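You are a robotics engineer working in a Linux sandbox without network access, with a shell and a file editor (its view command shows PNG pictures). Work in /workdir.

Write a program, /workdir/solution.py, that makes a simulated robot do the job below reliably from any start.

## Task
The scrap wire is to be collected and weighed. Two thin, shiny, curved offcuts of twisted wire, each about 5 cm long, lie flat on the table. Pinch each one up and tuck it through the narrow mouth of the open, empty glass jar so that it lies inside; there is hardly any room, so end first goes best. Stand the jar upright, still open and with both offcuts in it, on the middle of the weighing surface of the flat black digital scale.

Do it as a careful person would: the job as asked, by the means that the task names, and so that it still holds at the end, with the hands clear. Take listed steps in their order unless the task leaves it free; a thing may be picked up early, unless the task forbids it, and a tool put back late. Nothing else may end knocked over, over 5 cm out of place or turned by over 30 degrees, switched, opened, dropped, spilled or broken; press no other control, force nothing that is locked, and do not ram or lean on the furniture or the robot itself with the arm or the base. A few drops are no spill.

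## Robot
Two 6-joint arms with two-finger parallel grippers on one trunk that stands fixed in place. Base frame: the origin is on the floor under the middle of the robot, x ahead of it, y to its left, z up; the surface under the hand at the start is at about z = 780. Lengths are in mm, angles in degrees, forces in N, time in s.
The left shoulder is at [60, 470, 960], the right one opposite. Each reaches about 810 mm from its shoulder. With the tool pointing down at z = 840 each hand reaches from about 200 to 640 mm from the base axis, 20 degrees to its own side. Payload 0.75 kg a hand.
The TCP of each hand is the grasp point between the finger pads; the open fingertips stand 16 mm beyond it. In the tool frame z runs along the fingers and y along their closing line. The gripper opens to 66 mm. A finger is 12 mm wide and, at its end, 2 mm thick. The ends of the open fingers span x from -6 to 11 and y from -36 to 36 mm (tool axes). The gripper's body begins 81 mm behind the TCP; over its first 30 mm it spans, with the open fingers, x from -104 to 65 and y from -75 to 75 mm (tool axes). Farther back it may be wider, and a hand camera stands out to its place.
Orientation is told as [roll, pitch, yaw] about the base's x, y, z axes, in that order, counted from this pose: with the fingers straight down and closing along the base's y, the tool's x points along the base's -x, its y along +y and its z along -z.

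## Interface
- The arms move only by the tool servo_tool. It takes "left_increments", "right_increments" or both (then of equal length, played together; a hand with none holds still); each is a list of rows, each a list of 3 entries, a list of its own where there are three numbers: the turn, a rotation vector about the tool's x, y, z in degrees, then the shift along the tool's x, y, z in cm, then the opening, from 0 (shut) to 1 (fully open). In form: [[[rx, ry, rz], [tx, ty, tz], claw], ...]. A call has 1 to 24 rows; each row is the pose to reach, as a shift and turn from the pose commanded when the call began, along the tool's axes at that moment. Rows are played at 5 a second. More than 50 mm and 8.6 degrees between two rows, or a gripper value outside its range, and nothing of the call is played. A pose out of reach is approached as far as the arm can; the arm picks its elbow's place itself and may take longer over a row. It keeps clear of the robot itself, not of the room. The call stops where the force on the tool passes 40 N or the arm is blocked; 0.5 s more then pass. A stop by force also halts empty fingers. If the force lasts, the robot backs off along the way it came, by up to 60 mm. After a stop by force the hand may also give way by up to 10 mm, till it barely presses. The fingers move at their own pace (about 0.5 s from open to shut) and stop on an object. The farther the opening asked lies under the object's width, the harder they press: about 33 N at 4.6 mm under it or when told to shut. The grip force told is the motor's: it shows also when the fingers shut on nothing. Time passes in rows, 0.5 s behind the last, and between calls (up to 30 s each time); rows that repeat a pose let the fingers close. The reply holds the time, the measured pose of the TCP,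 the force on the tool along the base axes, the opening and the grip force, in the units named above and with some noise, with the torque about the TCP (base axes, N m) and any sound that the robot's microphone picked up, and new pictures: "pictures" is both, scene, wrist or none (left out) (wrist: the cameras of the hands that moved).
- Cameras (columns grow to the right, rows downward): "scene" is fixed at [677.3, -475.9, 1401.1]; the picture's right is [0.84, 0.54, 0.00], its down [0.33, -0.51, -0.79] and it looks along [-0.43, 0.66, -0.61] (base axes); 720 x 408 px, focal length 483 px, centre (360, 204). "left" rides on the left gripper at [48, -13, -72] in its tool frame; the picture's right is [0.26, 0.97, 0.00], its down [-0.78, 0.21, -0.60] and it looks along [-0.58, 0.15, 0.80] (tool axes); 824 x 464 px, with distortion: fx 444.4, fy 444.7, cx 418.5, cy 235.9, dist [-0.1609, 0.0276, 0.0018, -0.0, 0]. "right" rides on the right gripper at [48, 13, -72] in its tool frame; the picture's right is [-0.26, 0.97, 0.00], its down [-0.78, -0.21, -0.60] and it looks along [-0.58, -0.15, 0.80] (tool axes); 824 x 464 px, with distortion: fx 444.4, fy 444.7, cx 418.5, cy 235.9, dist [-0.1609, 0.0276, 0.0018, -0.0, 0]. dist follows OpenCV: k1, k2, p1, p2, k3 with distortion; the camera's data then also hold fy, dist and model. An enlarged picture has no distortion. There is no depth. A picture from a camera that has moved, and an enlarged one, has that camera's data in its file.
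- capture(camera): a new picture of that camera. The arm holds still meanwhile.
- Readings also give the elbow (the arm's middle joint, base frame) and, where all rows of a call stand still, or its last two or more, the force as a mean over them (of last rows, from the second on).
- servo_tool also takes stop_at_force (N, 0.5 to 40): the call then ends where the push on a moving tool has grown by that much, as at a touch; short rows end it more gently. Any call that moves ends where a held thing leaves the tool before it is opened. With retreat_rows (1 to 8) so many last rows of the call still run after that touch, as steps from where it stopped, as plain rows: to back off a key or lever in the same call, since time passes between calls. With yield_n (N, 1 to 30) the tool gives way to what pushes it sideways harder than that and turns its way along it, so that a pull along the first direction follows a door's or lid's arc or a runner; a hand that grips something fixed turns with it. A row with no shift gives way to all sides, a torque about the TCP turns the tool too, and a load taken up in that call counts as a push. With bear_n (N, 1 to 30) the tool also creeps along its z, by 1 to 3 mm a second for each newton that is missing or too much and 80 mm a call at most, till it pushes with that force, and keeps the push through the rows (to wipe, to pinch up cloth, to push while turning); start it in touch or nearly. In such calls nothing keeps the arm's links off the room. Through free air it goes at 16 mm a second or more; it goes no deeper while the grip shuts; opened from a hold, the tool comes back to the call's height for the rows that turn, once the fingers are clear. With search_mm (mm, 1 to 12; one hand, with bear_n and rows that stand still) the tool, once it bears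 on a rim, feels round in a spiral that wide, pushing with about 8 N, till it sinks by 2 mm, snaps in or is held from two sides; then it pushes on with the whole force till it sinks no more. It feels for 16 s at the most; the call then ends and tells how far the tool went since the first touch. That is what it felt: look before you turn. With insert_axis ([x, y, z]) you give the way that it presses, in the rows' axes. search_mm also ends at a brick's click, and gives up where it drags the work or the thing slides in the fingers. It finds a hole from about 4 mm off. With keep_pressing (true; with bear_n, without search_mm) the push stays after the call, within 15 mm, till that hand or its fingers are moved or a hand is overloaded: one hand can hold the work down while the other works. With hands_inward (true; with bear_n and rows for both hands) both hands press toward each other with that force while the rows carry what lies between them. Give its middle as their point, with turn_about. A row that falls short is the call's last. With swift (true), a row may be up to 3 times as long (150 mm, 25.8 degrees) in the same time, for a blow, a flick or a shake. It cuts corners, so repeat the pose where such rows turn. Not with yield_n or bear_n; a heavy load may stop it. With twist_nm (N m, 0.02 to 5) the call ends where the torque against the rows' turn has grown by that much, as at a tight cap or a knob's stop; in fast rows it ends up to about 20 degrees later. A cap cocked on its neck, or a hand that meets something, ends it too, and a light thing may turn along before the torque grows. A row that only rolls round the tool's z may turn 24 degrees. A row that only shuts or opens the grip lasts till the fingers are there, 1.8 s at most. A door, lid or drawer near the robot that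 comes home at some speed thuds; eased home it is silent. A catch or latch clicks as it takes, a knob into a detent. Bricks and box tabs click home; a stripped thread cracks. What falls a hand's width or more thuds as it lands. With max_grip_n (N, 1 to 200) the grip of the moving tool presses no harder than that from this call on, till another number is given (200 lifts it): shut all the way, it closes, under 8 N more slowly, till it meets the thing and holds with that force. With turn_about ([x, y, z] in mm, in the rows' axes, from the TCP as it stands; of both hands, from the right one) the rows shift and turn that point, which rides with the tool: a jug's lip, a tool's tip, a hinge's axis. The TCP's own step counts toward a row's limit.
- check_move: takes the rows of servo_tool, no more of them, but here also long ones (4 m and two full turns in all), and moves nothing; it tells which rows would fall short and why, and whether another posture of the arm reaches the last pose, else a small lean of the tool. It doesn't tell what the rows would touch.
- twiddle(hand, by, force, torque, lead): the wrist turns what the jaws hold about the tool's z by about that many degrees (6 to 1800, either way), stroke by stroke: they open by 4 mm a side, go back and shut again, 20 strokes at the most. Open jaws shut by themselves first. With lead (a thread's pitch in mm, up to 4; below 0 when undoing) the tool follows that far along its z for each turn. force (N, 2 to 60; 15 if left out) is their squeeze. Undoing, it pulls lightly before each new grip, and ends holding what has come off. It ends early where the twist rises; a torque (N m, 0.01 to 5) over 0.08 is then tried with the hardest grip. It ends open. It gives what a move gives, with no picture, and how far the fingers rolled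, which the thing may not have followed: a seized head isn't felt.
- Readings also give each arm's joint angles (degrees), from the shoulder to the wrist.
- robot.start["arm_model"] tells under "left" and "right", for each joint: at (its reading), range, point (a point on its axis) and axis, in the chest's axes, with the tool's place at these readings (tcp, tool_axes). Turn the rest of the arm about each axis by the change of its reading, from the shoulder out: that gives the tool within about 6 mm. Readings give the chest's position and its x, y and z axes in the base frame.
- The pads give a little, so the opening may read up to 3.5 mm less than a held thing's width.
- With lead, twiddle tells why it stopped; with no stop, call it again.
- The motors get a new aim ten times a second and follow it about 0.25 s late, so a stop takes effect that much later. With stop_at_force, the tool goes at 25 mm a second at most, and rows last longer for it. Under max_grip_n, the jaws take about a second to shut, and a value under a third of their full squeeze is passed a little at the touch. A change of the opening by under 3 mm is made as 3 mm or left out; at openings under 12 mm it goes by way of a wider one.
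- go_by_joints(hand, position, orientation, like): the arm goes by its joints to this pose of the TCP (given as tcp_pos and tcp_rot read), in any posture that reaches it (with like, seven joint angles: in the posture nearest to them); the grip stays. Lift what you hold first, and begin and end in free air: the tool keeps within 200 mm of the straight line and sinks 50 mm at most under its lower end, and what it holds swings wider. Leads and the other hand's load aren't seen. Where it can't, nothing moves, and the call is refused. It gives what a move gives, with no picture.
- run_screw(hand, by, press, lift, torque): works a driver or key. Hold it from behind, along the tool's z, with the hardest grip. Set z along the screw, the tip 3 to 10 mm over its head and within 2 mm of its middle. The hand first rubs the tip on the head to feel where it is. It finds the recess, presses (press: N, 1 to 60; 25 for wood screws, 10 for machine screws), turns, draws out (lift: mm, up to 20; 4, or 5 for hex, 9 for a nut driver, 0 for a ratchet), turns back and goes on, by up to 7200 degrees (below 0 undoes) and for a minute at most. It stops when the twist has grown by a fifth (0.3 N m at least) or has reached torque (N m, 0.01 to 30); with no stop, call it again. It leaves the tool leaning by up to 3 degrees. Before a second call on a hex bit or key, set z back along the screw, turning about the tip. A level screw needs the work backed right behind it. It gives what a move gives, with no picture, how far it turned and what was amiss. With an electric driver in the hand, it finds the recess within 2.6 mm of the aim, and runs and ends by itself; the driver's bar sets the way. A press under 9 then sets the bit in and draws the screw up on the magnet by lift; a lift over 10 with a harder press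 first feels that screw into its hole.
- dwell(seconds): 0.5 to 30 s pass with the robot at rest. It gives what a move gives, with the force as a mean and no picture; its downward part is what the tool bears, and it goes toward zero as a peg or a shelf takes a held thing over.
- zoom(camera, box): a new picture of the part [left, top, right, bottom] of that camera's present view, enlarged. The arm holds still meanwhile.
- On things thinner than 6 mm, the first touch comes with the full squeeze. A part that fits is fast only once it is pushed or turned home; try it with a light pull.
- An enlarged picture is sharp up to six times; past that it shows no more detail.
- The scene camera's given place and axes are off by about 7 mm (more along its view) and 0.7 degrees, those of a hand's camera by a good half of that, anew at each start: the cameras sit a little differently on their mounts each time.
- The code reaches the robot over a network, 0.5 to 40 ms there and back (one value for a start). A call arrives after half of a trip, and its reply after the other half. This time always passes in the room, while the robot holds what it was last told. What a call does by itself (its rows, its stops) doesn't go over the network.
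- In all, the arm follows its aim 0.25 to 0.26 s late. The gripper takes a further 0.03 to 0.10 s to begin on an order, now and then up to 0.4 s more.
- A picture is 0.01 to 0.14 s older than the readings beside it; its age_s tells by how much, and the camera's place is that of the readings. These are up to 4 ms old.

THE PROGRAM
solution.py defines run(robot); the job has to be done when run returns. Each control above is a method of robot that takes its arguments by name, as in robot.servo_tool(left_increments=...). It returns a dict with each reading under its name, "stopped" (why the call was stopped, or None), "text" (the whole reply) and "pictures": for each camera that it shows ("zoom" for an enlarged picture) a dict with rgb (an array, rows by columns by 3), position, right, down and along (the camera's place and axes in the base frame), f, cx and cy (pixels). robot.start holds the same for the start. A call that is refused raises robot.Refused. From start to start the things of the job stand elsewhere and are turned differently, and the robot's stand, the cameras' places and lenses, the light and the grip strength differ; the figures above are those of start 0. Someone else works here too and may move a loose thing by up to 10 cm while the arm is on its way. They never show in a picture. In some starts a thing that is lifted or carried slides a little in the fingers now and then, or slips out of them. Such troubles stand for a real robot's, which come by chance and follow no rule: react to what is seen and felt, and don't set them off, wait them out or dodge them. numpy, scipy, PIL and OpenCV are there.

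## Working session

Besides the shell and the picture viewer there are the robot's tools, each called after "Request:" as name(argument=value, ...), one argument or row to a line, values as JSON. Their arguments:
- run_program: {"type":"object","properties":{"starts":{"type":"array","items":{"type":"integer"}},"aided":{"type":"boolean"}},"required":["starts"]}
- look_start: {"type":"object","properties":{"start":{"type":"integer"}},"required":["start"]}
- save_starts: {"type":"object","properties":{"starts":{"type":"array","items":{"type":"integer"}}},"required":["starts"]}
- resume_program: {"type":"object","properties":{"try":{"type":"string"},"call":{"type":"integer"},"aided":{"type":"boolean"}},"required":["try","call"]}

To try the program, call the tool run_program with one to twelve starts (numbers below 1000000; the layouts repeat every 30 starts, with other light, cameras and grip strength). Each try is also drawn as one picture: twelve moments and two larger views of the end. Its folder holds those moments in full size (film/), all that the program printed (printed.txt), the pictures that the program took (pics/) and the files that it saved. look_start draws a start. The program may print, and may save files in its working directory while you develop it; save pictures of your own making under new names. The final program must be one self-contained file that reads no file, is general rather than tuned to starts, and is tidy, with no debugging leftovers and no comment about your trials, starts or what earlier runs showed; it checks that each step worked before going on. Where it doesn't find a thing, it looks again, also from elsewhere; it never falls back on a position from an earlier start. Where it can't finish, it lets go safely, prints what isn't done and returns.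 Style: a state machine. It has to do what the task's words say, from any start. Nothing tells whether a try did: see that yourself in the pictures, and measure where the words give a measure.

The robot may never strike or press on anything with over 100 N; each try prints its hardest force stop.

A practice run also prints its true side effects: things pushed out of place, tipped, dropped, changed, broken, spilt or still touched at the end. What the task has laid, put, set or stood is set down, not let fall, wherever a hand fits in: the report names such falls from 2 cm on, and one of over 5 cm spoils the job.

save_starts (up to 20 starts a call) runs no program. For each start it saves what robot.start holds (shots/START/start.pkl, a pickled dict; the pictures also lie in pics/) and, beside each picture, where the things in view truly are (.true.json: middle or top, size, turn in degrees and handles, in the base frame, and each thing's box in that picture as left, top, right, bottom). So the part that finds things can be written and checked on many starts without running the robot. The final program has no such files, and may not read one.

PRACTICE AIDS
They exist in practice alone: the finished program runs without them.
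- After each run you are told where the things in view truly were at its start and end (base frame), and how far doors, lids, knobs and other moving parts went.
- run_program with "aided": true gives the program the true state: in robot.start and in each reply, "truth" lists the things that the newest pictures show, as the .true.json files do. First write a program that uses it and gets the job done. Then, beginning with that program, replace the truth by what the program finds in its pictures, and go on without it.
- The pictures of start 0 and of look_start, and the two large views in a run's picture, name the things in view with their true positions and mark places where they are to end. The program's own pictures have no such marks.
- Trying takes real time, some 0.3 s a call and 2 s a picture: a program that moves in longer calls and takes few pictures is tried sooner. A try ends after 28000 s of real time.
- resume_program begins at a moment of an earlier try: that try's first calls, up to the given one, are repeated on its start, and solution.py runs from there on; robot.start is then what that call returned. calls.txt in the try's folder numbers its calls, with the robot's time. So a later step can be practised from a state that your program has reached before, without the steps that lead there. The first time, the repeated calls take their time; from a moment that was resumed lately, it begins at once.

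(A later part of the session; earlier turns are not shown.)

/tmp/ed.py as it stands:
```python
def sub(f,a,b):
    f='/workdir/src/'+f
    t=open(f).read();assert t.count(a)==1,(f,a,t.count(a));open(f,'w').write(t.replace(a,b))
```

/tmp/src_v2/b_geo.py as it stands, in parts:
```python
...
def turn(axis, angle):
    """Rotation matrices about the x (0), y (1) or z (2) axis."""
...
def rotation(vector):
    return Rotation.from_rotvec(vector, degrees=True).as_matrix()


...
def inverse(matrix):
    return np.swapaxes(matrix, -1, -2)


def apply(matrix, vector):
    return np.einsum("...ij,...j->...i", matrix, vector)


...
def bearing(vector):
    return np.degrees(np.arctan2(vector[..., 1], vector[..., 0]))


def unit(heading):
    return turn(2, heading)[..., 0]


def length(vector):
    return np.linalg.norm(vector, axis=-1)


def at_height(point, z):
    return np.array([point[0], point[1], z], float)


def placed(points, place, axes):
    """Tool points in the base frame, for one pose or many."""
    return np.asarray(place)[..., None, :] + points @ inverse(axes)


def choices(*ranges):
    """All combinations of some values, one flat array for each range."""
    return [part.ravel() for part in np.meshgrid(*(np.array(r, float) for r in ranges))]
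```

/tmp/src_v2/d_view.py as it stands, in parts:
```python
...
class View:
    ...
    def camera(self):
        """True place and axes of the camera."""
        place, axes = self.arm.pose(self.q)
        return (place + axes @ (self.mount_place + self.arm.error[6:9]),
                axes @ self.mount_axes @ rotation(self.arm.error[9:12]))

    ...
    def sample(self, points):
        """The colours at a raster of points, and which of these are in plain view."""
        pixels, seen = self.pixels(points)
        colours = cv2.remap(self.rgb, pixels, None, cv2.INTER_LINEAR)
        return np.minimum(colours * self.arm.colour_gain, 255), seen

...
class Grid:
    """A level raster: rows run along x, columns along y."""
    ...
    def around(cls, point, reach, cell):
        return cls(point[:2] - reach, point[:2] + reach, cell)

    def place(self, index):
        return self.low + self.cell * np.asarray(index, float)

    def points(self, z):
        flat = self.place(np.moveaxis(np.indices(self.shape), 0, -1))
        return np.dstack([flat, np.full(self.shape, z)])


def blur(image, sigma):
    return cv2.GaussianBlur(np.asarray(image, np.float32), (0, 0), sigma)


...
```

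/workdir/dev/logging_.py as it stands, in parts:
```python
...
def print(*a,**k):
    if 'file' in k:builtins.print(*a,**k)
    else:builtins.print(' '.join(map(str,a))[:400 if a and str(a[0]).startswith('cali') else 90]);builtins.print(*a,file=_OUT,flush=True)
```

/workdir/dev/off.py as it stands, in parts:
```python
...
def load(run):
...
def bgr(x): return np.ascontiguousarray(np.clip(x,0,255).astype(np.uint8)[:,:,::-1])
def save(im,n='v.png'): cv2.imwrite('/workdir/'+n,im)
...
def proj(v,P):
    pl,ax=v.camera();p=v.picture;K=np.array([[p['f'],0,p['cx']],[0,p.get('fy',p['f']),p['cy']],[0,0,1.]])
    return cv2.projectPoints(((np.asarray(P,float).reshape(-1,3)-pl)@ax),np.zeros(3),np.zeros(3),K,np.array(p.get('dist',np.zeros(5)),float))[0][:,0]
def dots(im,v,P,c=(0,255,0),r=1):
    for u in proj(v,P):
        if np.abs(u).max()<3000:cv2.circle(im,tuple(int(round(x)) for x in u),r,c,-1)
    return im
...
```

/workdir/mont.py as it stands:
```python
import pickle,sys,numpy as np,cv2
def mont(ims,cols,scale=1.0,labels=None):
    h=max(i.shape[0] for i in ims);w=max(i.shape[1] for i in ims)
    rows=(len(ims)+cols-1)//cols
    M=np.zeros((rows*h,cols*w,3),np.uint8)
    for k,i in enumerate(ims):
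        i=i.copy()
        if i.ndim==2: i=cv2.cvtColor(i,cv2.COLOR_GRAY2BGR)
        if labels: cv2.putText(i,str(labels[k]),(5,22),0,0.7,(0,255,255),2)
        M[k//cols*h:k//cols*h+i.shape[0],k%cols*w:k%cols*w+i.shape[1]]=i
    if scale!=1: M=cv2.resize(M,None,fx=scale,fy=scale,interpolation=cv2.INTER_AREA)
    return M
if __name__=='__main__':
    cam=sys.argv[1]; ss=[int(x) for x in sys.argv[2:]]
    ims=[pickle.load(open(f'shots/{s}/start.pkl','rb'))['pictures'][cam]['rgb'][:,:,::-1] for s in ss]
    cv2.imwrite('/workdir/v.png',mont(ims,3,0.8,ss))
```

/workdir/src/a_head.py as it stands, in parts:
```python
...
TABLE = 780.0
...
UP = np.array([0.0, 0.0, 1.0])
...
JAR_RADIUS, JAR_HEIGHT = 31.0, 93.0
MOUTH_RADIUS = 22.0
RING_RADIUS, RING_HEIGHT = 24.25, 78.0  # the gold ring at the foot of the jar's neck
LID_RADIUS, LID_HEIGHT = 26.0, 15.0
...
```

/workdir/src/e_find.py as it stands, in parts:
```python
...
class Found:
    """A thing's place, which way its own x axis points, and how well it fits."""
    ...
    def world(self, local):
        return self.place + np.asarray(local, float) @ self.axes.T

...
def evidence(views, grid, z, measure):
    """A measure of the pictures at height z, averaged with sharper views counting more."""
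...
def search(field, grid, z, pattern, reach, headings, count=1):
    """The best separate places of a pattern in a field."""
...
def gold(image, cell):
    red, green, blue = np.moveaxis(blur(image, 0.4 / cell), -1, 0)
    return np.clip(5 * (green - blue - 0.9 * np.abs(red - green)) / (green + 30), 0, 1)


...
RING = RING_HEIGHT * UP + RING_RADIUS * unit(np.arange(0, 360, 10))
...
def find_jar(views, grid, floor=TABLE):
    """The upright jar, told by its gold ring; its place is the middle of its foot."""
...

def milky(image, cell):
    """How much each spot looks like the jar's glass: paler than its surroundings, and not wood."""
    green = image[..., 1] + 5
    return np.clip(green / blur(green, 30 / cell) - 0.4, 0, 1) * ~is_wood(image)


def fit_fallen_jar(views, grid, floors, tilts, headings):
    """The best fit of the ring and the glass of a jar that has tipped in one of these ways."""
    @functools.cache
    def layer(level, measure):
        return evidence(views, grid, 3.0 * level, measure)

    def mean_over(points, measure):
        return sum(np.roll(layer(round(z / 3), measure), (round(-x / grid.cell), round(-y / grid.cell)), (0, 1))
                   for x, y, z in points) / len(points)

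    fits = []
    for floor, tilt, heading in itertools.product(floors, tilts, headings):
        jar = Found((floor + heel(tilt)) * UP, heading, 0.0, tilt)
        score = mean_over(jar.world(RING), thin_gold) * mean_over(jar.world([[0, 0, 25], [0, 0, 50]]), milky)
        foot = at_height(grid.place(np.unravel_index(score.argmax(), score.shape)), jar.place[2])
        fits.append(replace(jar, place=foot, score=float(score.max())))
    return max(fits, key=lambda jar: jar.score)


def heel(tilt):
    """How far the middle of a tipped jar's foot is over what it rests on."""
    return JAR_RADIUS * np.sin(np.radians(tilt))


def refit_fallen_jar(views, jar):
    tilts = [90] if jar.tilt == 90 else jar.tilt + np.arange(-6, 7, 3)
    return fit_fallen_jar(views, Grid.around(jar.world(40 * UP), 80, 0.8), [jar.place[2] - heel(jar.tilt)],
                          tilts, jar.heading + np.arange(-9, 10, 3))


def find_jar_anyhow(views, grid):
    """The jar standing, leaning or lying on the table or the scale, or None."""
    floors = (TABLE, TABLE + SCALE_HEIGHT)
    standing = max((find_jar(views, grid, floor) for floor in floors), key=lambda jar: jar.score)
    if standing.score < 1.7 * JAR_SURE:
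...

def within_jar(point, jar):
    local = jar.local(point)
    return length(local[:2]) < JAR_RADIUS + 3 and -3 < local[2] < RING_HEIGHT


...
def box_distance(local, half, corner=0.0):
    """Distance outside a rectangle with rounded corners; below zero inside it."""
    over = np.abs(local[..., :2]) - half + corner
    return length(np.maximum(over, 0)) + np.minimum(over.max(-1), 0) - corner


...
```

View /workdir/v.png

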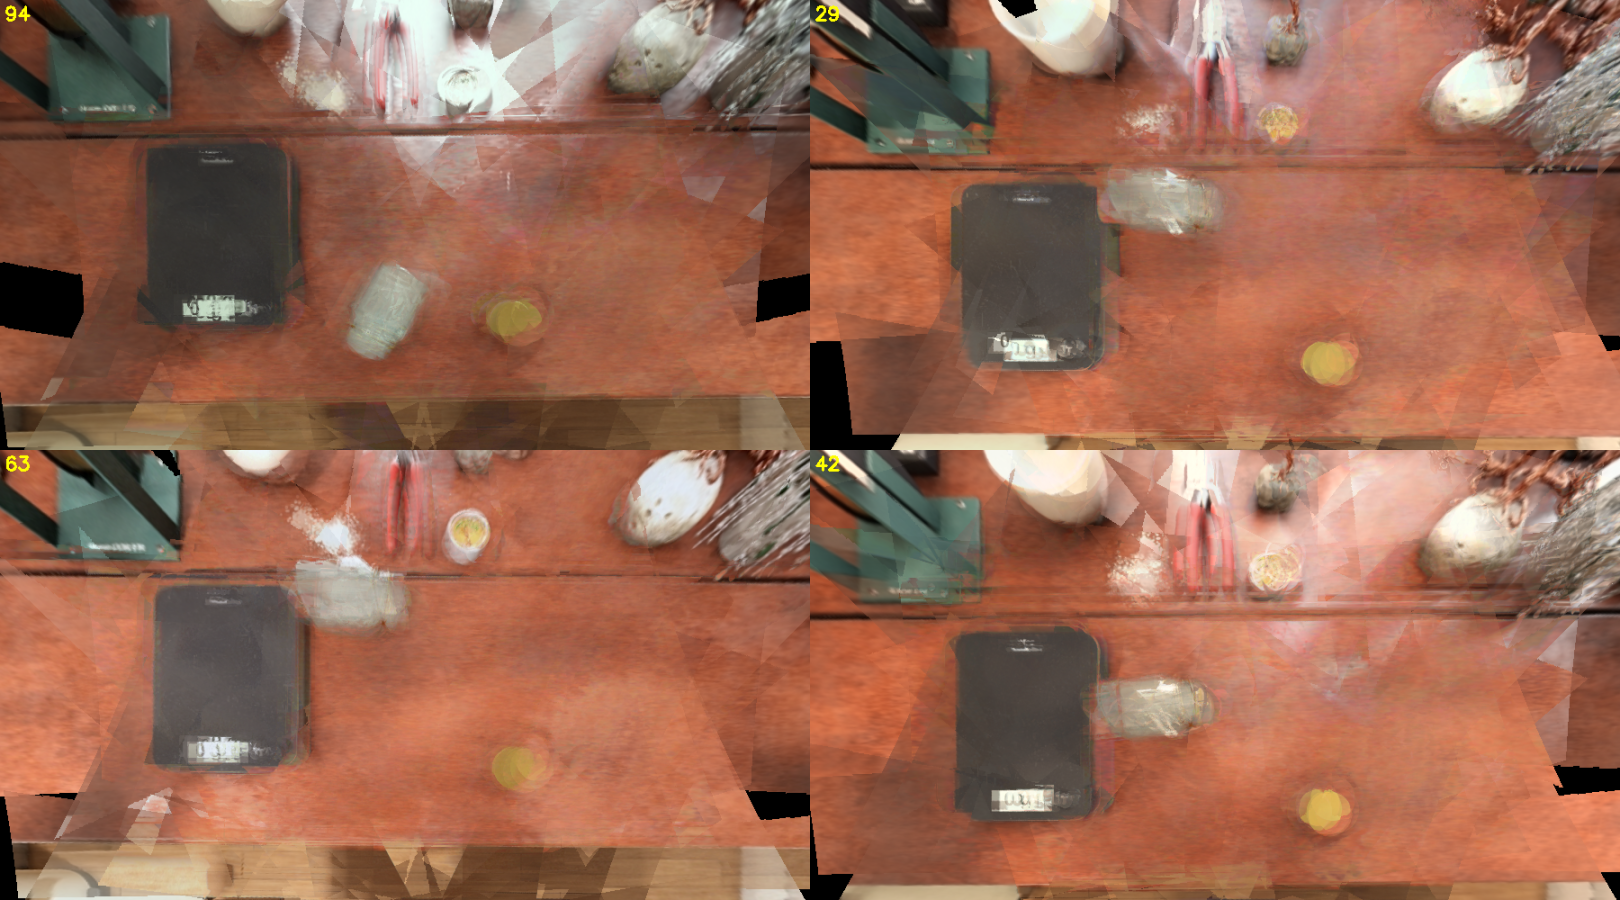

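```bash
cd /workdir && cat > dev/t20.py <<'E'
exec(open('/workdir/dev/off.py').read())
ims=[];L=[]
for s,c in((94,(372,52)),(29,(497,85)),(63,(549,92)),(42,(435,95))):
    A,V,D=load(f'/tmp/ly_{s}.pkl');G=Grid.around(np.array(c,float),85,0.8);n=0
    for i,v in enumerate(V[14:29]):
        im,seen=v.sample(G.points(811))
        if seen[60:150,60:150].mean()>0.7 and n<8:
            ims.append(bgr(im*seen[...,None])[::-1,::-1].copy());L.append(f'{s} {i}');n+=1
    while n<8: ims.append(ims[-1]*0);L.append('');n+=1
save(mont(ims,8,0.95,L))
E
python dev/t20.py
```

```text
(no output)
```

View /workdir/v.png

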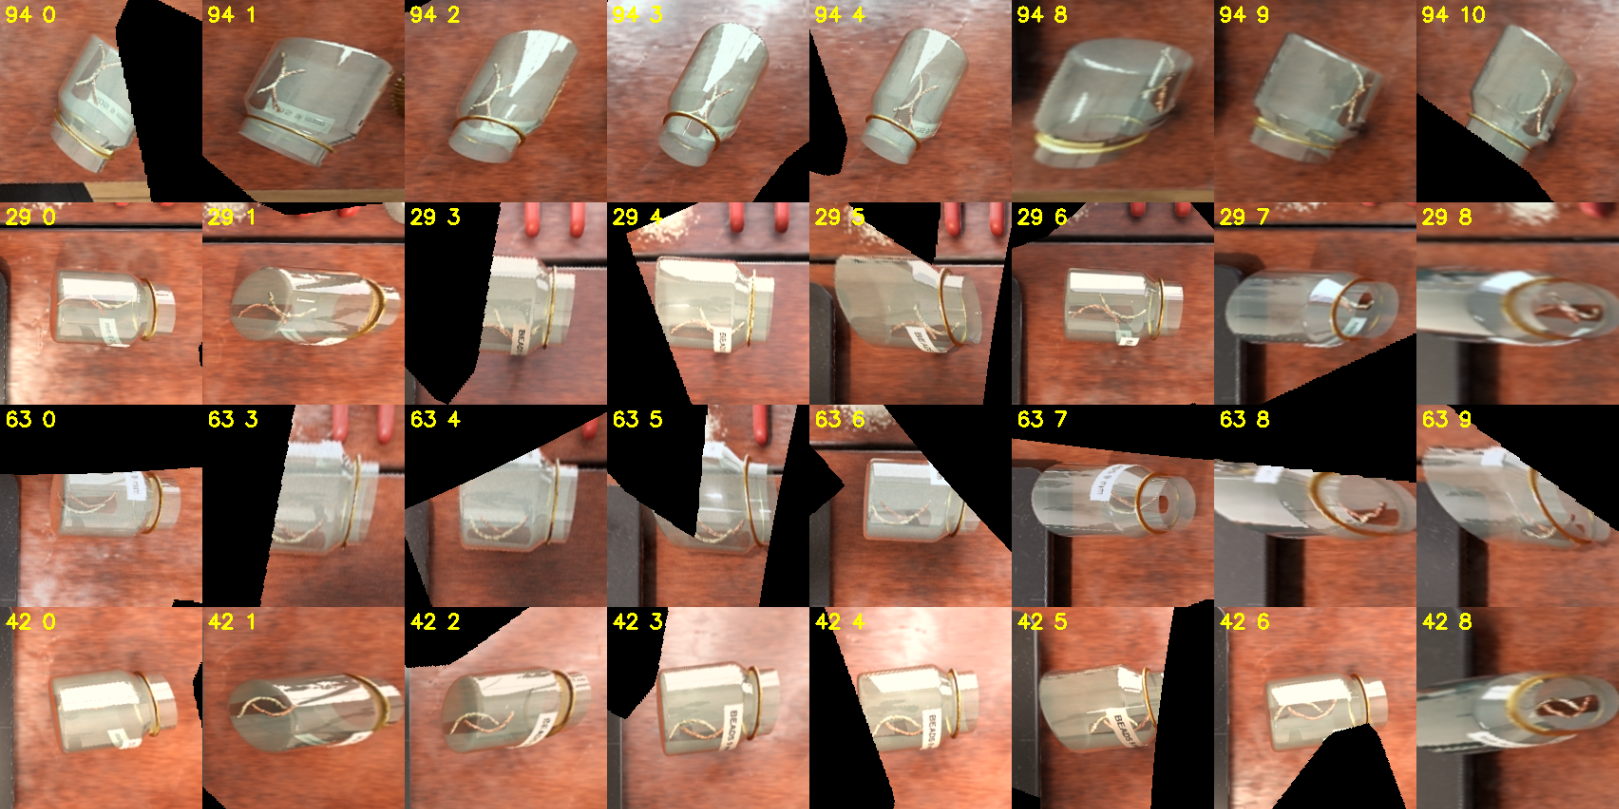

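```bash
cd /workdir && cp -r src /tmp/src_v3 && cat /tmp/ed.py && python - <<'E'
exec(open('/tmp/ed.py').read())
s=open('src/e_find.py').read()
a=s.index('def milky(');b=s.index('def within_jar(')
new='''def milky(image, cell):
    """How much each spot looks like the jar's glass: not red like the wood, nor dark like the scale."""
    red, green, _ = np.moveaxis(blur(image, 0.7 / cell) + 1, -1, 0)
    wood = np.percentile(green[red >= np.percentile(red / green, 70) * green], 50)
    return np.clip((1.35 - red / green) / 0.2, 0, 1) * np.clip((green / wood - 0.85) / 0.3, 0, 1)


def lying_pattern(local):
    out = box_distance(local, np.array([JAR_HEIGHT / 2, JAR_RADIUS]), 15)
    return out < 0, (out > 8) & (out < 24)


def jar_shell(margin):
    """Points on the jar's surface, or this far outside it."""
    return np.vstack([(radius + margin) * unit(np.arange(0, 360, 24) + z) + (z + margin * (z / 45 - 1)) * UP
                      for radius, z in JAR_PROFILE])


def heel(tilt):
    """How far the middle of a tipped jar's foot is over what it rests on."""
    return JAR_RADIUS * np.sin(np.radians(tilt))


def jar_fit(views):
    """A function that tells how well jars with these feet and axes match the glass and the ring."""
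    parts = [jar_shell(-1), jar_shell(14), RING]
    kinds = np.repeat(np.arange(3), [len(part) for part in parts])
    colours = [np.minimum(view.rgb * view.arm.colour_gain, 255) for view in views]
    fields = [np.dstack([milky(image, 0.5), gold(image, 0.3)]) for image in colours]

    def match(feet, axes):
        points = placed(np.vstack(parts), feet, axes)
        total, weight = 0.0, 1e-3
        for view, field in zip(views, fields):
            pixels, seen = view.pixels(points)
            glass, ring = np.moveaxis(cv2.remap(field, pixels, None, cv2.INTER_LINEAR), -1, 0)
            share = seen * (250 / length(feet[0] - view.camera()[0]))**2
            total += share * np.where(kinds == 2, ring, np.maximum(glass, ring)) @ np.eye(3)[kinds]
            weight += share @ np.eye(3)[kinds]
        inside, outside, ring = (total / weight).T
        return inside - outside / 2 + ring / 2, total / weight
    return match


def settle_jar(match, jar, steps=(12, 8, 6, 4, 3, 2, 1.5, 1, 0.7)):
    """The best pose of a jar near a first guess."""
    nudges = np.transpose(choices(*[(-1, 0, 1)] * 5))
    middle = JAR_HEIGHT / 2 * UP
    for step in steps:
        axes = jar.axes @ rotation(step * nudges[:, [3, 4, 0]] * [1, 1, 0])
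        feet = jar.world(middle) + step * nudges[:, :3] * [1, 1, 0.5] - axes @ middle
        scores, parts = match(feet, axes)
        best = scores.argmax()
        up = axes[best, :, 2]
        jar = replace(jar, place=feet[best], heading=bearing(up), score=scores[best],
                      tilt=np.degrees(np.arccos(min(up[2], 1))))
    jar.parts = parts[best]
    return jar


def find_fallen_jar(views, grid, standing):
    """The best fit of a jar that lies somewhere, or leans near where one might stand."""
    z = TABLE + JAR_RADIUS + 4
    blob, = search(evidence(views, grid, z, milky), grid, z, lying_pattern, 75, range(0, 180, 15))
    guesses = [Found(blob.place - JAR_HEIGHT / 2 * unit(heading), heading, 0.0, 90)
               for heading in (blob.heading, blob.heading + 180)]
    guesses += [Found(at_height(blob.place, TABLE + 9), 0.0, 0.0), standing]
    match = jar_fit(views)
    return [settle_jar(match, replace(jar, views=tuple(views))) for jar in guesses]


'''
open('src/e_find.py','w').write(s[:a]+new+s[b:])
sub('src/a_head.py',"MOUTH_RADIUS = 22.0\n","JAR_PROFILE = [(30, 1), (31, 20), (31, 40), (31, 60), (23, 82), (23, 92)]     # radius and height\nMOUTH_RADIUS = 22.0\n")
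E
cat > dev/t17.py <<'E'
exec(open('/workdir/dev/off.py').read())
import time
from multiprocessing import Pool
cv2.setNumThreads(1)
G=Grid((220,-300),(630,440),2.5)
def one(a):
    f,k=a;A,V,D=load(f);W=V[14*k:14*k+14];t=time.time()
    st=max((find_jar(W,Grid((220,-380),(660,480),1.5),fl) for fl in(780,798)),key=lambda j:j.score)
    R=find_fallen_jar(W,G,st);j=max(R,key=lambda j:j.score)
    return f'{f[5:]} {k} st {st.score:.2f} best {j.place.round()} mid {j.world(46*UP).round()} h {j.heading:.0f} t {j.tilt:.0f} s {j.score:.2f} {j.parts.round(2)} all {[round(r.score,2) for r in R]} {time.time()-t:.0f}s'
if __name__=='__main__':
    jobs=[('/tmp/ly_94.pkl',1),('/tmp/ly_94.pkl',2),('/tmp/ly_29.pkl',1)]+[(f'/tmp/ly_{s}.pkl',k) for s in(63,42) for k in(1,2,3)]
    if len(sys.argv)>1:jobs=[(f,0) for f in sorted(glob.glob('/tmp/sw_*.pkl'))]
    with Pool(4) as p:
        for r in p.imap(one,jobs):print(r)
E
python dev/t17.py
```

```text
def sub(f,a,b):
    f='/workdir/src/'+f
    t=open(f).read();assert t.count(a)==1,(f,a,t.count(a));open(f,'w').write(t.replace(a,b))Traceback (most recent call last):
  File "<stdin>", line 77, in <module>
  File "<string>", line 3, in sub
FileNotFoundError: [Errno 2] No such file or directory: '/workdir/src/src/a_head.py'
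multiprocessing.pool.RemoteTraceback: 
"""
Traceback (most recent call last):
  File "/workdir/dev/t17.py", line 9, in one
    R=find_fallen_jar(W,G,st);j=max(R,key=lambda j:j.score)
  File "/workdir/src/e_find.py", line 259, in find_fallen_jar
    match = jar_fit(views)
  File "/workdir/src/e_find.py", line 217, in jar_fit
    parts = [jar_shell(-1), jar_shell(14), RING]
             ~~~~~~~~~^^^^
  File "/workdir/src/e_find.py", line 207, in jar_shell
    for radius, z in JAR_PROFILE])
                     ^^^^^^^^^^^
NameError: name 'JAR_PROFILE' is not defined
"""

The above exception was the direct cause of the following exception:

Traceback (most recent call last):
  File "/workdir/dev/t17.py", line 15, in <module>
    for r in p.imap(one,jobs):print(r)
             ~~~~~~^^^^^^^^^^
NameError: name 'JAR_PROFILE' is not defined
```

```bash
cd /workdir && python - <<'E'
exec(open('/tmp/ed.py').read())
sub('a_head.py',"MOUTH_RADIUS = 22.0\n","JAR_PROFILE = [(30, 1), (31, 20), (31, 40), (31, 60), (23, 82), (23, 92)]     # radius and height\nMOUTH_RADIUS = 22.0\n")
E
export OMP_NUM_THREADS=1 OPENBLAS_NUM_THREADS=1; python dev/t17.py; python dev/t17.py all
```

```text
ly_94.pkl 1 st 0.06 best [413.  28. 809.] mid [373.  51. 808.] h 150 t 92 s 0.88 [0.82 0.31 0.45] all [np.float64(0.88), np.float64(0.78), np.float64(0.63), np.float64(0.36)] 6s
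ly_94.pkl 2 st 0.04 best [413.  29. 808.] mid [373.  52. 808.] h 151 t 90 s 0.87 [0.81 0.32 0.44] all [np.float64(0.87), np.float64(0.78), np.float64(0.62), np.float64(0.35)] 5s
ly_29.pkl 1 st 0.07 best [494. 126. 812.] mid [494.  80. 810.] h -90 t 93 s 0.74 [0.75 0.27 0.25] all [np.float64(0.69), np.float64(0.74), np.float64(0.63), np.float64(0.35)] 6s
ly_63.pkl 1 st 0.09 best [ 655. -368.  810.] mid [ 628. -357.  845.] h 158 t 40 s 0.74 [0.93 0.51 0.13] all [np.float64(0.67), np.float64(0.68), np.float64(0.63), np.float64(0.74)] 5s
ly_63.pkl 2 st 0.08 best [559. 131. 813.] mid [558.  85. 809.] h -91 t 95 s 0.68 [0.74 0.29 0.17] all [np.float64(0.65), np.float64(0.68), np.float64(0.61), np.float64(0.64)] 5s
ly_63.pkl 3 st 0.09 best [ 642. -390.  803.] mid [ 623. -372.  841.] h 138 t 34 s 0.64 [0.83 0.48 0.1 ] all [np.float64(0.64), np.float64(0.64), np.float64(0.62), np.float64(0.64)] 5s
ly_42.pkl 1 st 0.06 best [434.  37. 799.] mid [432.  83. 808.] h 92 t 80 s 0.69 [0.73 0.31 0.22] all [np.float64(0.69), np.float64(0.64), np.float64(0.62), np.float64(0.59)] 5s
ly_42.pkl 2 st 0.05 best [432. 136. 812.] mid [437.  90. 811.] h -85 t 91 s 0.67 [0.7  0.3  0.23] all [np.float64(0.66), np.float64(0.67), np.float64(0.6), np.float64(0.55)] 5s
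ly_42.pkl 3 st 0.06 best [429.  38. 803.] mid [429.  83. 811.] h 89 t 81 s 0.67 [0.7  0.29 0.22] all [np.float64(0.67), np.float64(0.65), np.float64(0.59), np.float64(0.56)] 3s
sw_0.pkl 0 st 0.57 best [513. 103. 780.] mid [512. 104. 826.] h 135 t 2 s 0.75 [0.55 0.23 0.64] all [np.float64(0.53), np.float64(0.69), np.float64(0.52), np.float64(0.75)] 6s
sw_1.pkl 0 st 0.62 best [482.  56. 780.] mid [480.  58. 826.] h 147 t 3 s 0.76 [0.52 0.2  0.68] all [np.float64(0.72), np.float64(0.52), np.float64(0.52), np.float64(0.76)] 6s
sw_103.pkl 0 st 0.47 best [517.  81. 780.] mid [516.  80. 826.] h -154 t 2 s 0.83 [0.72 0.39 0.61] all [np.float64(0.57), np.float64(0.69), np.float64(0.55), np.float64(0.83)] 6s
sw_104.pkl 0 st 0.67 best [483. 111. 780.] mid [481. 112. 826.] h 140 t 3 s 0.89 [0.62 0.26 0.79] all [np.float64(0.54), np.float64(0.57), np.float64(0.42), np.float64(0.89)] 6s
sw_106.pkl 0 st 0.53 best [478. -46. 780.] mid [476. -48. 826.] h -147 t 3 s 0.75 [0.62 0.29 0.56] all [np.float64(0.7), np.float64(0.6), np.float64(0.55), np.float64(0.75)] 6s
sw_108.pkl 0 st 0.46 best [ 610. -264.  839.] mid [ 624. -227.  816.] h 69 t 120 s 0.60 [0.79 0.38 0.  ] all [np.float64(0.6), np.float64(0.56), np.float64(0.58), np.float64(0.6)] 6s
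sw_109.pkl 0 st 0.66 best [430.  23. 780.] mid [431.  24. 826.] h 45 t 2 s 0.74 [0.46 0.17 0.74] all [np.float64(0.69), np.float64(0.72), np.float64(0.53), np.float64(0.74)] 6s
sw_110.pkl 0 st 0.59 best [472. 109. 780.] mid [470. 109. 826.] h 180 t 3 s 0.77 [0.54 0.24 0.7 ] all [np.float64(0.62), np.float64(0.57), np.float64(0.5), np.float64(0.77)] 6s
sw_112.pkl 0 st 0.60 best [405.  66. 780.] mid [405.  68. 826.] h 78 t 3 s 0.67 [0.43 0.21 0.7 ] all [np.float64(0.64), np.float64(0.56), np.float64(0.45), np.float64(0.67)] 6s
sw_113.pkl 0 st 0.51 best [531.  40. 780.] mid [529.  39. 826.] h -145 t 3 s 0.69 [0.54 0.32 0.62] all [np.float64(0.68), np.float64(0.68), np.float64(0.52), np.float64(0.69)] 6s
sw_114.pkl 0 st 0.51 best [505.  85. 780.] mid [504.  86. 826.] h 117 t 2 s 0.65 [0.48 0.22 0.54] all [np.float64(0.52), np.float64(0.55), np.float64(0.51), np.float64(0.65)] 7s
sw_115.pkl 0 st 0.47 best [438.  19. 780.] mid [436.  17. 826.] h -134 t 3 s 0.82 [0.68 0.38 0.65] all [np.float64(0.55), np.float64(0.62), np.float64(0.57), np.float64(0.82)] 6s
sw_116.pkl 0 st 0.35 best [ 618. -333.  827.] mid [ 626. -290.  812.] h 80 t 109 s 0.66 [0.82 0.3  0.  ] all [np.float64(0.66), np.float64(0.62), np.float64(0.56), np.float64(0.51)] 6s
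sw_2.pkl 0 st 0.52 best [609. 292. 812.] mid [607. 336. 798.] h 92 t 107 s 0.65 [0.75 0.28 0.08] all [np.float64(0.65), np.float64(0.62), np.float64(0.52), np.float64(0.65)] 6s
sw_3.pkl 0 st 0.63 best [227. 443. 800.] mid [231. 420. 839.] h -78 t 31 s 0.82 [0.87 0.45 0.33] all [np.float64(0.67), np.float64(0.62), np.float64(0.82), np.float64(0.69)] 6s
sw_33.pkl 0 st 0.60 best [224. 459. 797.] mid [228. 418. 818.] h -84 t 63 s 0.88 [0.92 0.36 0.28] all [np.float64(0.86), np.float64(0.88), np.float64(0.85), np.float64(0.78)] 6s
sw_36.pkl 0 st 0.55 best [372. 104. 780.] mid [373. 103. 826.] h -60 t 3 s 0.88 [0.6  0.28 0.85] all [np.float64(0.44), np.float64(0.51), np.float64(0.46), np.float64(0.88)] 6s
sw_37.pkl 0 st 0.64 best [409.  12. 780.] mid [408.  12. 826.] h 158 t 2 s 0.70 [0.45 0.17 0.68] all [np.float64(0.44), np.float64(0.49), np.float64(0.36), np.float64(0.7)] 6s
sw_39.pkl 0 st 0.62 best [452. 105. 781.] mid [452. 105. 827.] h 180 t 0 s 0.91 [0.6  0.22 0.85] all [np.float64(0.58), np.float64(0.62), np.float64(0.65), np.float64(0.91)] 6s
sw_42.pkl 0 st 0.63 best [411.  93. 781.] mid [412.  94. 827.] h 22 t 2 s 0.78 [0.5  0.21 0.77] all [np.float64(0.56), np.float64(0.63), np.float64(0.54), np.float64(0.78)] 6s
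sw_45.pkl 0 st 0.61 best [430. 149. 781.] mid [432. 147. 827.] h -40 t 3 s 0.83 [0.57 0.23 0.74] all [np.float64(0.62), np.float64(0.65), np.float64(0.57), np.float64(0.83)] 7s
sw_5.pkl 0 st 0.56 best [464.  55. 781.] mid [462.  58. 827.] h 128 t 4 s 0.91 [0.71 0.29 0.69] all [np.float64(0.57), np.float64(0.78), np.float64(0.54), np.float64(0.91)] 6s
sw_51.pkl 0 st 0.63 best [446. 103. 780.] mid [444. 103. 826.] h -168 t 2 s 0.91 [0.65 0.24 0.77] all [np.float64(0.55), np.float64(0.48), np.float64(0.55), np.float64(0.91)] 7s
sw_57.pkl 0 st 0.55 best [452.  48. 780.] mid [452.  49. 826.] h 90 t 2 s 0.64 [0.44 0.18 0.6 ] all [np.float64(0.56), np.float64(0.56), np.float64(0.5), np.float64(0.64)] 7s
sw_6.pkl 0 st 0.59 best [370. 104. 780.] mid [373. 103. 826.] h -22 t 3 s 0.88 [0.64 0.28 0.75] all [np.float64(0.45), np.float64(0.49), np.float64(0.41), np.float64(0.88)] 6s
sw_63.pkl 0 st 0.74 best [230. 444. 798.] mid [233. 418. 836.] h -84 t 35 s 0.82 [0.93 0.48 0.28] all [np.float64(0.8), np.float64(0.82), np.float64(0.82), np.float64(0.72)] 6s
sw_66.pkl 0 st 0.56 best [370. 103. 780.] mid [373. 102. 826.] h -10 t 3 s 0.83 [0.63 0.29 0.69] all [np.float64(0.42), np.float64(0.48), np.float64(0.4), np.float64(0.83)] 6s
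sw_70.pkl 0 st 0.66 best [402.  89. 780.] mid [404.  90. 826.] h 29 t 3 s 0.70 [0.44 0.17 0.71] all [np.float64(0.48), np.float64(0.54), np.float64(0.44), np.float64(0.7)] 6s
sw_75.pkl 0 st 0.63 best [434. 148. 780.] mid [434. 146. 826.] h -90 t 2 s 0.89 [0.59 0.19 0.79] all [np.float64(0.71), np.float64(0.69), np.float64(0.54), np.float64(0.89)] 6s
sw_8.pkl 0 st 0.66 best [325.  68. 781.] mid [325.  68. 827.] h 113 t 1 s 0.76 [0.45 0.15 0.77] all [np.float64(0.71), np.float64(0.56), np.float64(0.55), np.float64(0.76)] 6s
sw_81.pkl 0 st 0.59 best [445. 103. 781.] mid [443. 103. 827.] h 180 t 2 s 0.79 [0.53 0.21 0.74] all [np.float64(0.62), np.float64(0.49), np.float64(0.48), np.float64(0.79)] 6s
sw_87.pkl 0 st 0.54 best [455.  47. 780.] mid [453.  49. 826.] h 135 t 4 s 0.88 [0.73 0.38 0.69] all [np.float64(0.59), np.float64(0.56), np.float64(0.54), np.float64(0.88)] 6s
sw_9.pkl 0 st 0.58 best [455. 105. 780.] mid [453. 105. 826.] h 177 t 3 s 0.94 [0.69 0.29 0.8 ] all [np.float64(0.6), np.float64(0.63), np.float64(0.7), np.float64(0.94)] 4s
sw_94.pkl 0 st 0.55 best [474.  41. 779.] mid [473.  44. 825.] h 111 t 4 s 0.92 [0.75 0.4  0.74] all [np.float64(0.49), np.float64(0.48), np.float64(0.37), np.float64(0.92)] 3s
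```

```bash
cd /workdir && cat > dev/t20.py <<'E'
exec(open('/workdir/dev/off.py').read())
ims=[];L=[]
for s,foot,h,ii in((29,(494,126,811),-90,(0,1,4,7,14)),(63,(558,131,811),-90,(0,4,7)),(42,(433,134,811),-87,(0,1,3,6))):
    A,V,D=load(f'/tmp/ly_{s}.pkl');j=Found(np.array(foot,float),h,1,90)
    for i in ii:
        v=V[14+i];im=np.minimum(v.rgb*v.arm.colour_gain,255);c=proj(v,j.world(46*UP))[0].astype(int)
        o=dots(bgr(im),v,j.world(RING),(255,0,0));
        m=np.dstack([gold(im,0.3)*0,gold(im,.3),milky(im,0.5)])*255
        def cr(x):
            x=cv2.copyMakeBorder(x,400,400,400,400,0);r=130 if i!=14 else 250;return cv2.resize(x[c[1]+400-r:c[1]+400+r,c[0]+400-r:c[0]+400+r],(260,260))
        ims+=[np.vstack([cr(o),cr(bgr(m))])];L.append(f'{s} {i}')
save(mont(ims,6,1,L))
E
python dev/t20.py
```

```text
(no output)
```

View /workdir/v.png

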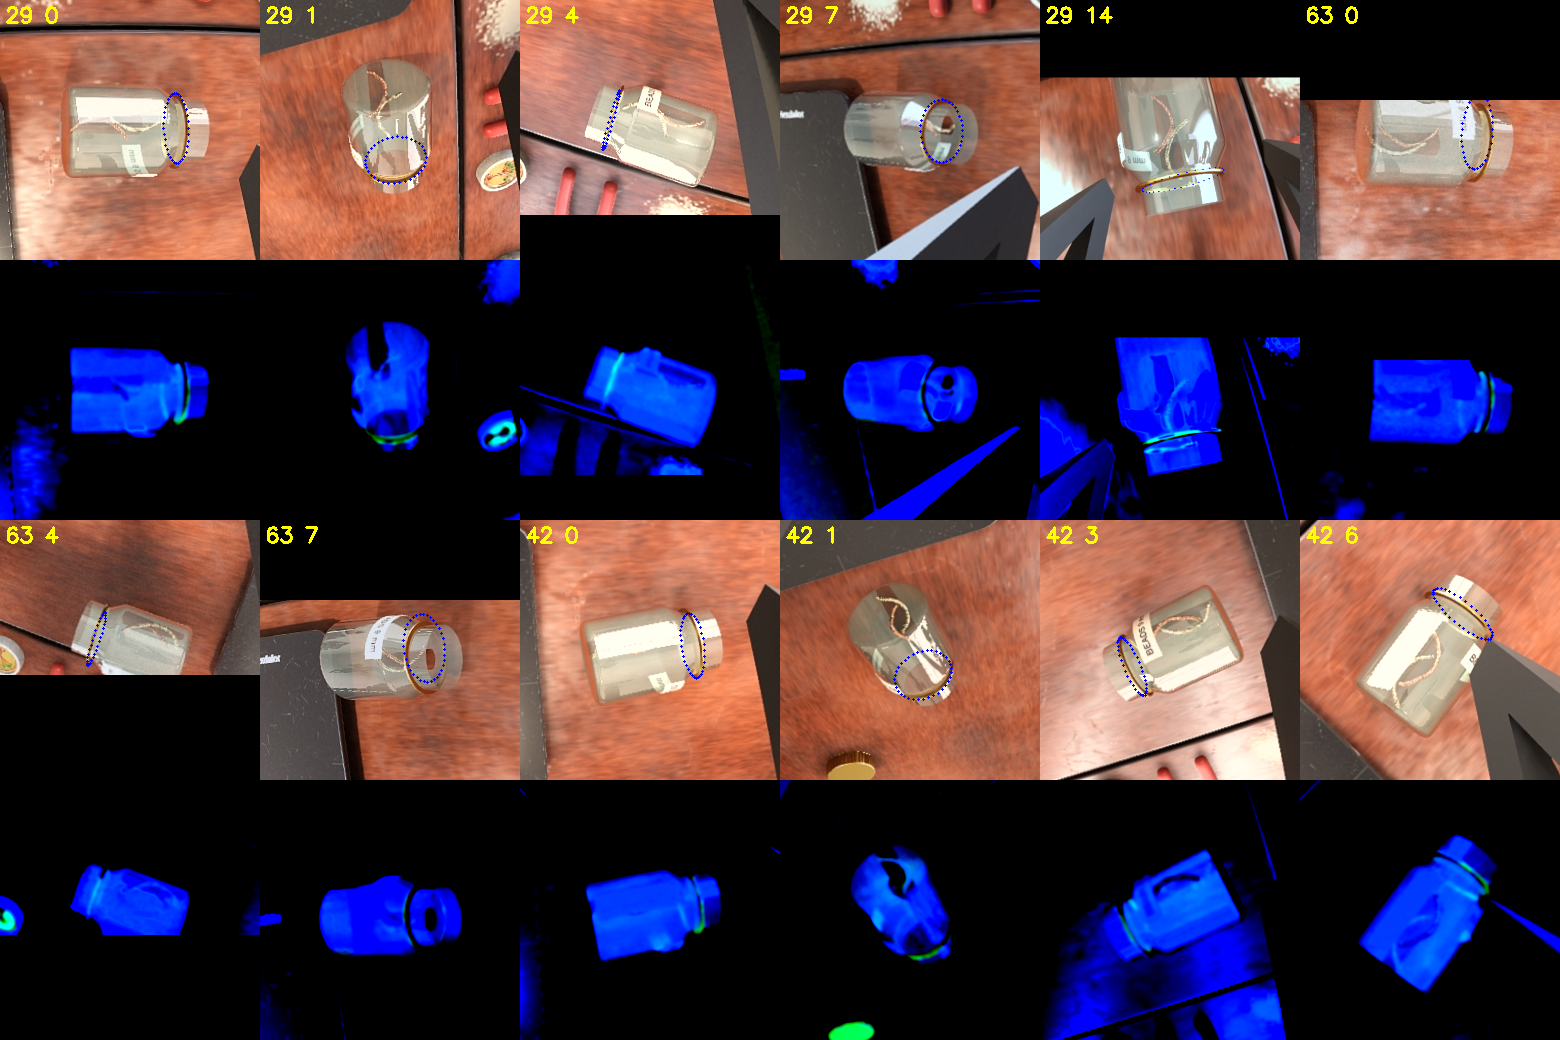

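```bash
cd /workdir && python - <<'E'
exec(open('/tmp/ed.py').read())
s=open('src/e_find.py').read()
a=s.index('def jar_shell(');b=s.index('def settle_jar(')
new='''def amber(image):
    """The ring of a lying jar, which mirrors the wood."""
    _, green, blue = np.moveaxis(blur(image, 0.7), -1, 0)
    return np.clip(4 * (0.6 - (blue + 8) / (green + 8)), 0, 1)


def heel(tilt):
    """How far the middle of a tipped jar's foot is over what it rests on."""
    return JAR_RADIUS * np.sin(np.radians(tilt))


def jar_outline(margin):
    """Points of the jar's outline as seen from along its x axis, or this far outside it."""
    sides = [[0, sense * (radius + margin), z] for radius, z in JAR_PROFILE for sense in (-1, 1)]
    ends = [[sense * radius, y, z] for radius, z in ((28, 2 - margin), (21, JAR_HEIGHT + margin))
            for sense in (-1, 1) for y in (-8, 8)]
    return np.array(sides + ends, float)


def jar_fit(views):
    """A function that tells how well jars with these feet and axes match the glass and the ring."""
    margins = (-9, -4, 2, 7)
    points = np.vstack([RING[np.r_[-9:10]]] + [jar_outline(margin) for margin in margins])
    kinds = np.r_[np.zeros(19, int), np.repeat([1, 1, 2, 2], len(jar_outline(0)))]
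    colours = [np.minimum(view.rgb * view.arm.colour_gain, 255) for view in views]
    fields = [np.dstack([milky(image, 0.5), blur(amber(image), 1.5)]) for image in colours]

    def match(feet, axes):
        total, weight = 0.0, 1e-3
        for view, field in zip(views, fields):
            sight = view.camera()[0] - feet
            facing = axes @ turn(2, bearing(apply(inverse(axes), sight)))
            pixels, seen = view.pixels(placed(points, feet, facing))
            glass, ring = np.moveaxis(cv2.remap(field, pixels, None, cv2.INTER_LINEAR), -1, 0)
            share = seen * (250 / length(sight)[:, None])**2
            total += share * np.where(kinds == 0, ring, glass) @ np.eye(3)[kinds]
            weight += share @ np.eye(3)[kinds]
        ring, inside, outside = (total / weight).T
        return inside - outside + ring / 2, total / weight
    return match


'''
open('src/e_find.py','w').write(s[:a]+new+s[b:])
sub('a_head.py',"[(30, 1), (31, 20), (31, 40), (31, 60), (23, 82), (23, 92)]","[(31, 10), (31, 22), (31, 34), (31, 46), (31, 58), (23, 83), (23, 89)]")
E
sed -i 's/G=Grid((220,-300),(630,440),2.5)/G=Grid((250,-260),(610,400),2.5)/; s/\[round(r.score,2) for r in R\]/np.round([r.score for r in R],2)/' dev/t17.py
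export OMP_NUM_THREADS=1 OPENBLAS_NUM_THREADS=1; python dev/t17.py; python dev/t17.py all
```

```text
ly_94.pkl 1 st 0.06 best [413.  30. 810.] mid [372.  51. 811.] h 152 t 89 s 0.83 [0.08 0.96 0.17] all [0.83 0.62 0.28 0.27] 4s
ly_94.pkl 2 st 0.04 best [413.  29. 810.] mid [373.  51. 811.] h 151 t 90 s 0.83 [0.11 0.94 0.17] all [0.83 0.61 0.35 0.23] 4s
ly_29.pkl 1 st 0.07 best [497. 126. 810.] mid [494.  80. 810.] h -93 t 90 s 0.78 [0.08 0.9  0.16] all [0.59 0.78 0.38 0.39] 4s
ly_63.pkl 1 st 0.09 best [556. 130. 811.] mid [553.  84. 810.] h -93 t 90 s 0.76 [0.13 0.85 0.16] all [0.53 0.76 0.34 0.55] 4s
ly_63.pkl 2 st 0.08 best [556. 130. 811.] mid [553.  84. 810.] h -94 t 91 s 0.76 [0.14 0.86 0.17] all [0.54 0.76 0.34 0.56] 4s
ly_63.pkl 3 st 0.09 best [556. 130. 811.] mid [553.  84. 810.] h -93 t 90 s 0.77 [0.13 0.87 0.16] all [0.56 0.77 0.33 0.26] 4s
ly_42.pkl 1 st 0.06 best [428. 136. 811.] mid [434.  90. 811.] h -83 t 91 s 0.70 [0.11 0.84 0.19] all [0.55 0.7  0.33 0.42] 4s
ly_42.pkl 2 st 0.05 best [429. 136. 811.] mid [434.  90. 810.] h -84 t 90 s 0.69 [0.12 0.82 0.19] all [0.52 0.69 0.31 0.26] 4s
ly_42.pkl 3 st 0.06 best [427. 136. 811.] mid [433.  91. 811.] h -82 t 91 s 0.72 [0.14 0.83 0.18] all [0.54 0.72 0.32 0.42] 2s
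sw_0.pkl 0 st 0.57 best [508. 109. 779.] mid [510. 107. 824.] h -54 t 4 s 0.43 [0.06 0.61 0.21] all [0.43 0.4  0.27 0.43] 5s
sw_1.pkl 0 st 0.62 best [477.  60. 776.] mid [478.  60. 822.] h 10 t 1 s 0.48 [0.05 0.63 0.17] all [0.22 0.29 0.48 0.48] 5s
sw_103.pkl 0 st 0.47 best [517.  83. 777.] mid [516.  82. 823.] h -124 t 2 s 0.52 [0.04 0.84 0.33] all [0.35 0.31 0.32 0.52] 4s
sw_104.pkl 0 st 0.67 best [477. 117. 778.] mid [479. 116. 824.] h -39 t 3 s 0.52 [0.05 0.71 0.2 ] all [0.28 0.27 0.52 0.52] 4s
sw_106.pkl 0 st 0.53 best [472. -47. 779.] mid [473. -49. 825.] h -73 t 2 s 0.49 [0.03 0.71 0.24] all [0.39 0.43 0.29 0.49] 4s
sw_108.pkl 0 st 0.46 best [260. 320. 828.] mid [303. 313. 812.] h -9 t 110 s 0.38 [0.   0.71 0.33] all [0.38 0.37 0.25 0.36] 4s
sw_109.pkl 0 st 0.66 best [580. 380. 826.] mid [589. 338. 811.] h -78 t 109 s 0.49 [0.   0.64 0.15] all [0.45 0.49 0.34 0.47] 4s
sw_110.pkl 0 st 0.59 best [465. 111. 777.] mid [467. 111. 823.] h -15 t 3 s 0.40 [0.05 0.6  0.22] all [0.33 0.29 0.31 0.4 ] 4s
sw_112.pkl 0 st 0.60 best [573. 308. 834.] mid [579. 351. 818.] h 83 t 110 s 0.42 [0.   0.64 0.23] all [0.42 0.4  0.31 0.41] 4s
sw_113.pkl 0 st 0.51 best [611. 279. 799.] mid [607. 325. 797.] h 95 t 93 s 0.53 [0.   0.84 0.31] all [0.53 0.41 0.26 0.38] 4s
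sw_114.pkl 0 st 0.51 best [259. 321. 835.] mid [299. 314. 814.] h -10 t 118 s 0.39 [0.   0.75 0.35] all [0.33 0.39 0.33 0.38] 4s
sw_115.pkl 0 st 0.47 best [435.  20. 778.] mid [435.  18. 824.] h -88 t 2 s 0.49 [0.06 0.8  0.34] all [0.48 0.4  0.37 0.49] 4s
sw_116.pkl 0 st 0.35 best [556. 336. 798.] mid [560. 345. 843.] h 64 t 12 s 0.43 [0.   0.52 0.09] all [0.34 0.43 0.43 0.37] 4s
sw_2.pkl 0 st 0.52 best [589. 286. 818.] mid [594. 330. 805.] h 84 t 106 s 0.43 [0.   0.67 0.24] all [0.43 0.43 0.39 0.4 ] 4s
sw_3.pkl 0 st 0.63 best [395.  43. 784.] mid [399.  46. 830.] h 41 t 7 s 0.44 [0.01 0.56 0.12] all [0.15 0.17 0.18 0.44] 4s
sw_33.pkl 0 st 0.60 best [402.  56. 784.] mid [401.  50. 829.] h -107 t 7 s 0.48 [0.06 0.67 0.21] all [0.27 0.25 0.48 0.48] 4s
sw_36.pkl 0 st 0.55 best [380. 104. 783.] mid [376. 102. 829.] h -142 t 6 s 0.48 [0.06 0.69 0.23] all [0.26 0.21 0.46 0.48] 4s
sw_37.pkl 0 st 0.64 best [412.  18. 788.] mid [408.  14. 833.] h -134 t 8 s 0.47 [0.05 0.55 0.1 ] all [0.37 0.38 0.43 0.47] 4s
sw_39.pkl 0 st 0.62 best [449. 104. 781.] mid [450. 105. 827.] h 48 t 2 s 0.47 [0.06 0.67 0.23] all [0.3  0.29 0.47 0.47] 4s
sw_42.pkl 0 st 0.63 best [608. 324. 793.] mid [607. 369. 799.] h 92 t 82 s 0.55 [0.   0.74 0.19] all [0.55 0.41 0.28 0.45] 4s
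sw_45.pkl 0 st 0.61 best [440. 161. 796.] mid [434. 148. 840.] h -118 t 18 s 0.45 [0.02 0.6  0.16] all [0.27 0.37 0.24 0.45] 4s
sw_5.pkl 0 st 0.56 best [460.  61. 778.] mid [461.  61. 824.] h -45 t 1 s 0.55 [0.04 0.82 0.29] all [0.31 0.33 0.55 0.55] 4s
sw_51.pkl 0 st 0.63 best [443. 101. 780.] mid [443. 102. 826.] h 90 t 1 s 0.49 [0.06 0.74 0.28] all [0.34 0.33 0.38 0.49] 4s
sw_57.pkl 0 st 0.55 best [565. 338. 787.] mid [570. 341. 833.] h 25 t 7 s 0.56 [0.   0.64 0.08] all [0.54 0.5  0.56 0.41] 4s
sw_6.pkl 0 st 0.59 best [376. 101. 781.] mid [375. 101. 827.] h 167 t 1 s 0.56 [0.06 0.77 0.24] all [0.28 0.33 0.56 0.56] 4s
sw_63.pkl 0 st 0.74 best [396.  42. 785.] mid [400.  47. 830.] h 45 t 8 s 0.42 [0.02 0.52 0.11] all [0.15 0.23 0.17 0.42] 4s
sw_66.pkl 0 st 0.56 best [378. 101. 780.] mid [376. 101. 826.] h -175 t 2 s 0.54 [0.08 0.76 0.25] all [0.28 0.31 0.54 0.54] 4s
sw_70.pkl 0 st 0.66 best [405.  91. 788.] mid [405.  91. 834.] h -126 t 1 s 0.43 [0.02 0.55 0.13] all [0.35 0.36 0.26 0.43] 5s
sw_75.pkl 0 st 0.63 best [430. 140. 781.] mid [432. 143. 827.] h 54 t 5 s 0.49 [0.06 0.65 0.18] all [0.31 0.38 0.3  0.49] 4s
sw_8.pkl 0 st 0.66 best [324.  74. 778.] mid [324.  70. 824.] h -90 t 4 s 0.51 [0.04 0.59 0.1 ] all [0.38 0.38 0.42 0.51] 4s
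sw_81.pkl 0 st 0.59 best [442. 105. 777.] mid [444. 105. 823.] h -18 t 2 s 0.39 [0.04 0.61 0.24] all [0.28 0.29 0.3  0.39] 4s
sw_87.pkl 0 st 0.54 best [554. 323. 837.] mid [575. 362. 824.] h 61 t 106 s 0.59 [0.   0.79 0.19] all [0.59 0.47 0.46 0.48] 4s
sw_9.pkl 0 st 0.58 best [452. 106. 779.] mid [452. 106. 825.] h -113 t 1 s 0.52 [0.08 0.79 0.3 ] all [0.3  0.3  0.52 0.52] 3s
sw_94.pkl 0 st 0.55 best [472.  47. 779.] mid [473.  46. 825.] h -55 t 1 s 0.51 [0.07 0.84 0.36] all [0.26 0.27 0.51 0.51] 3s
```

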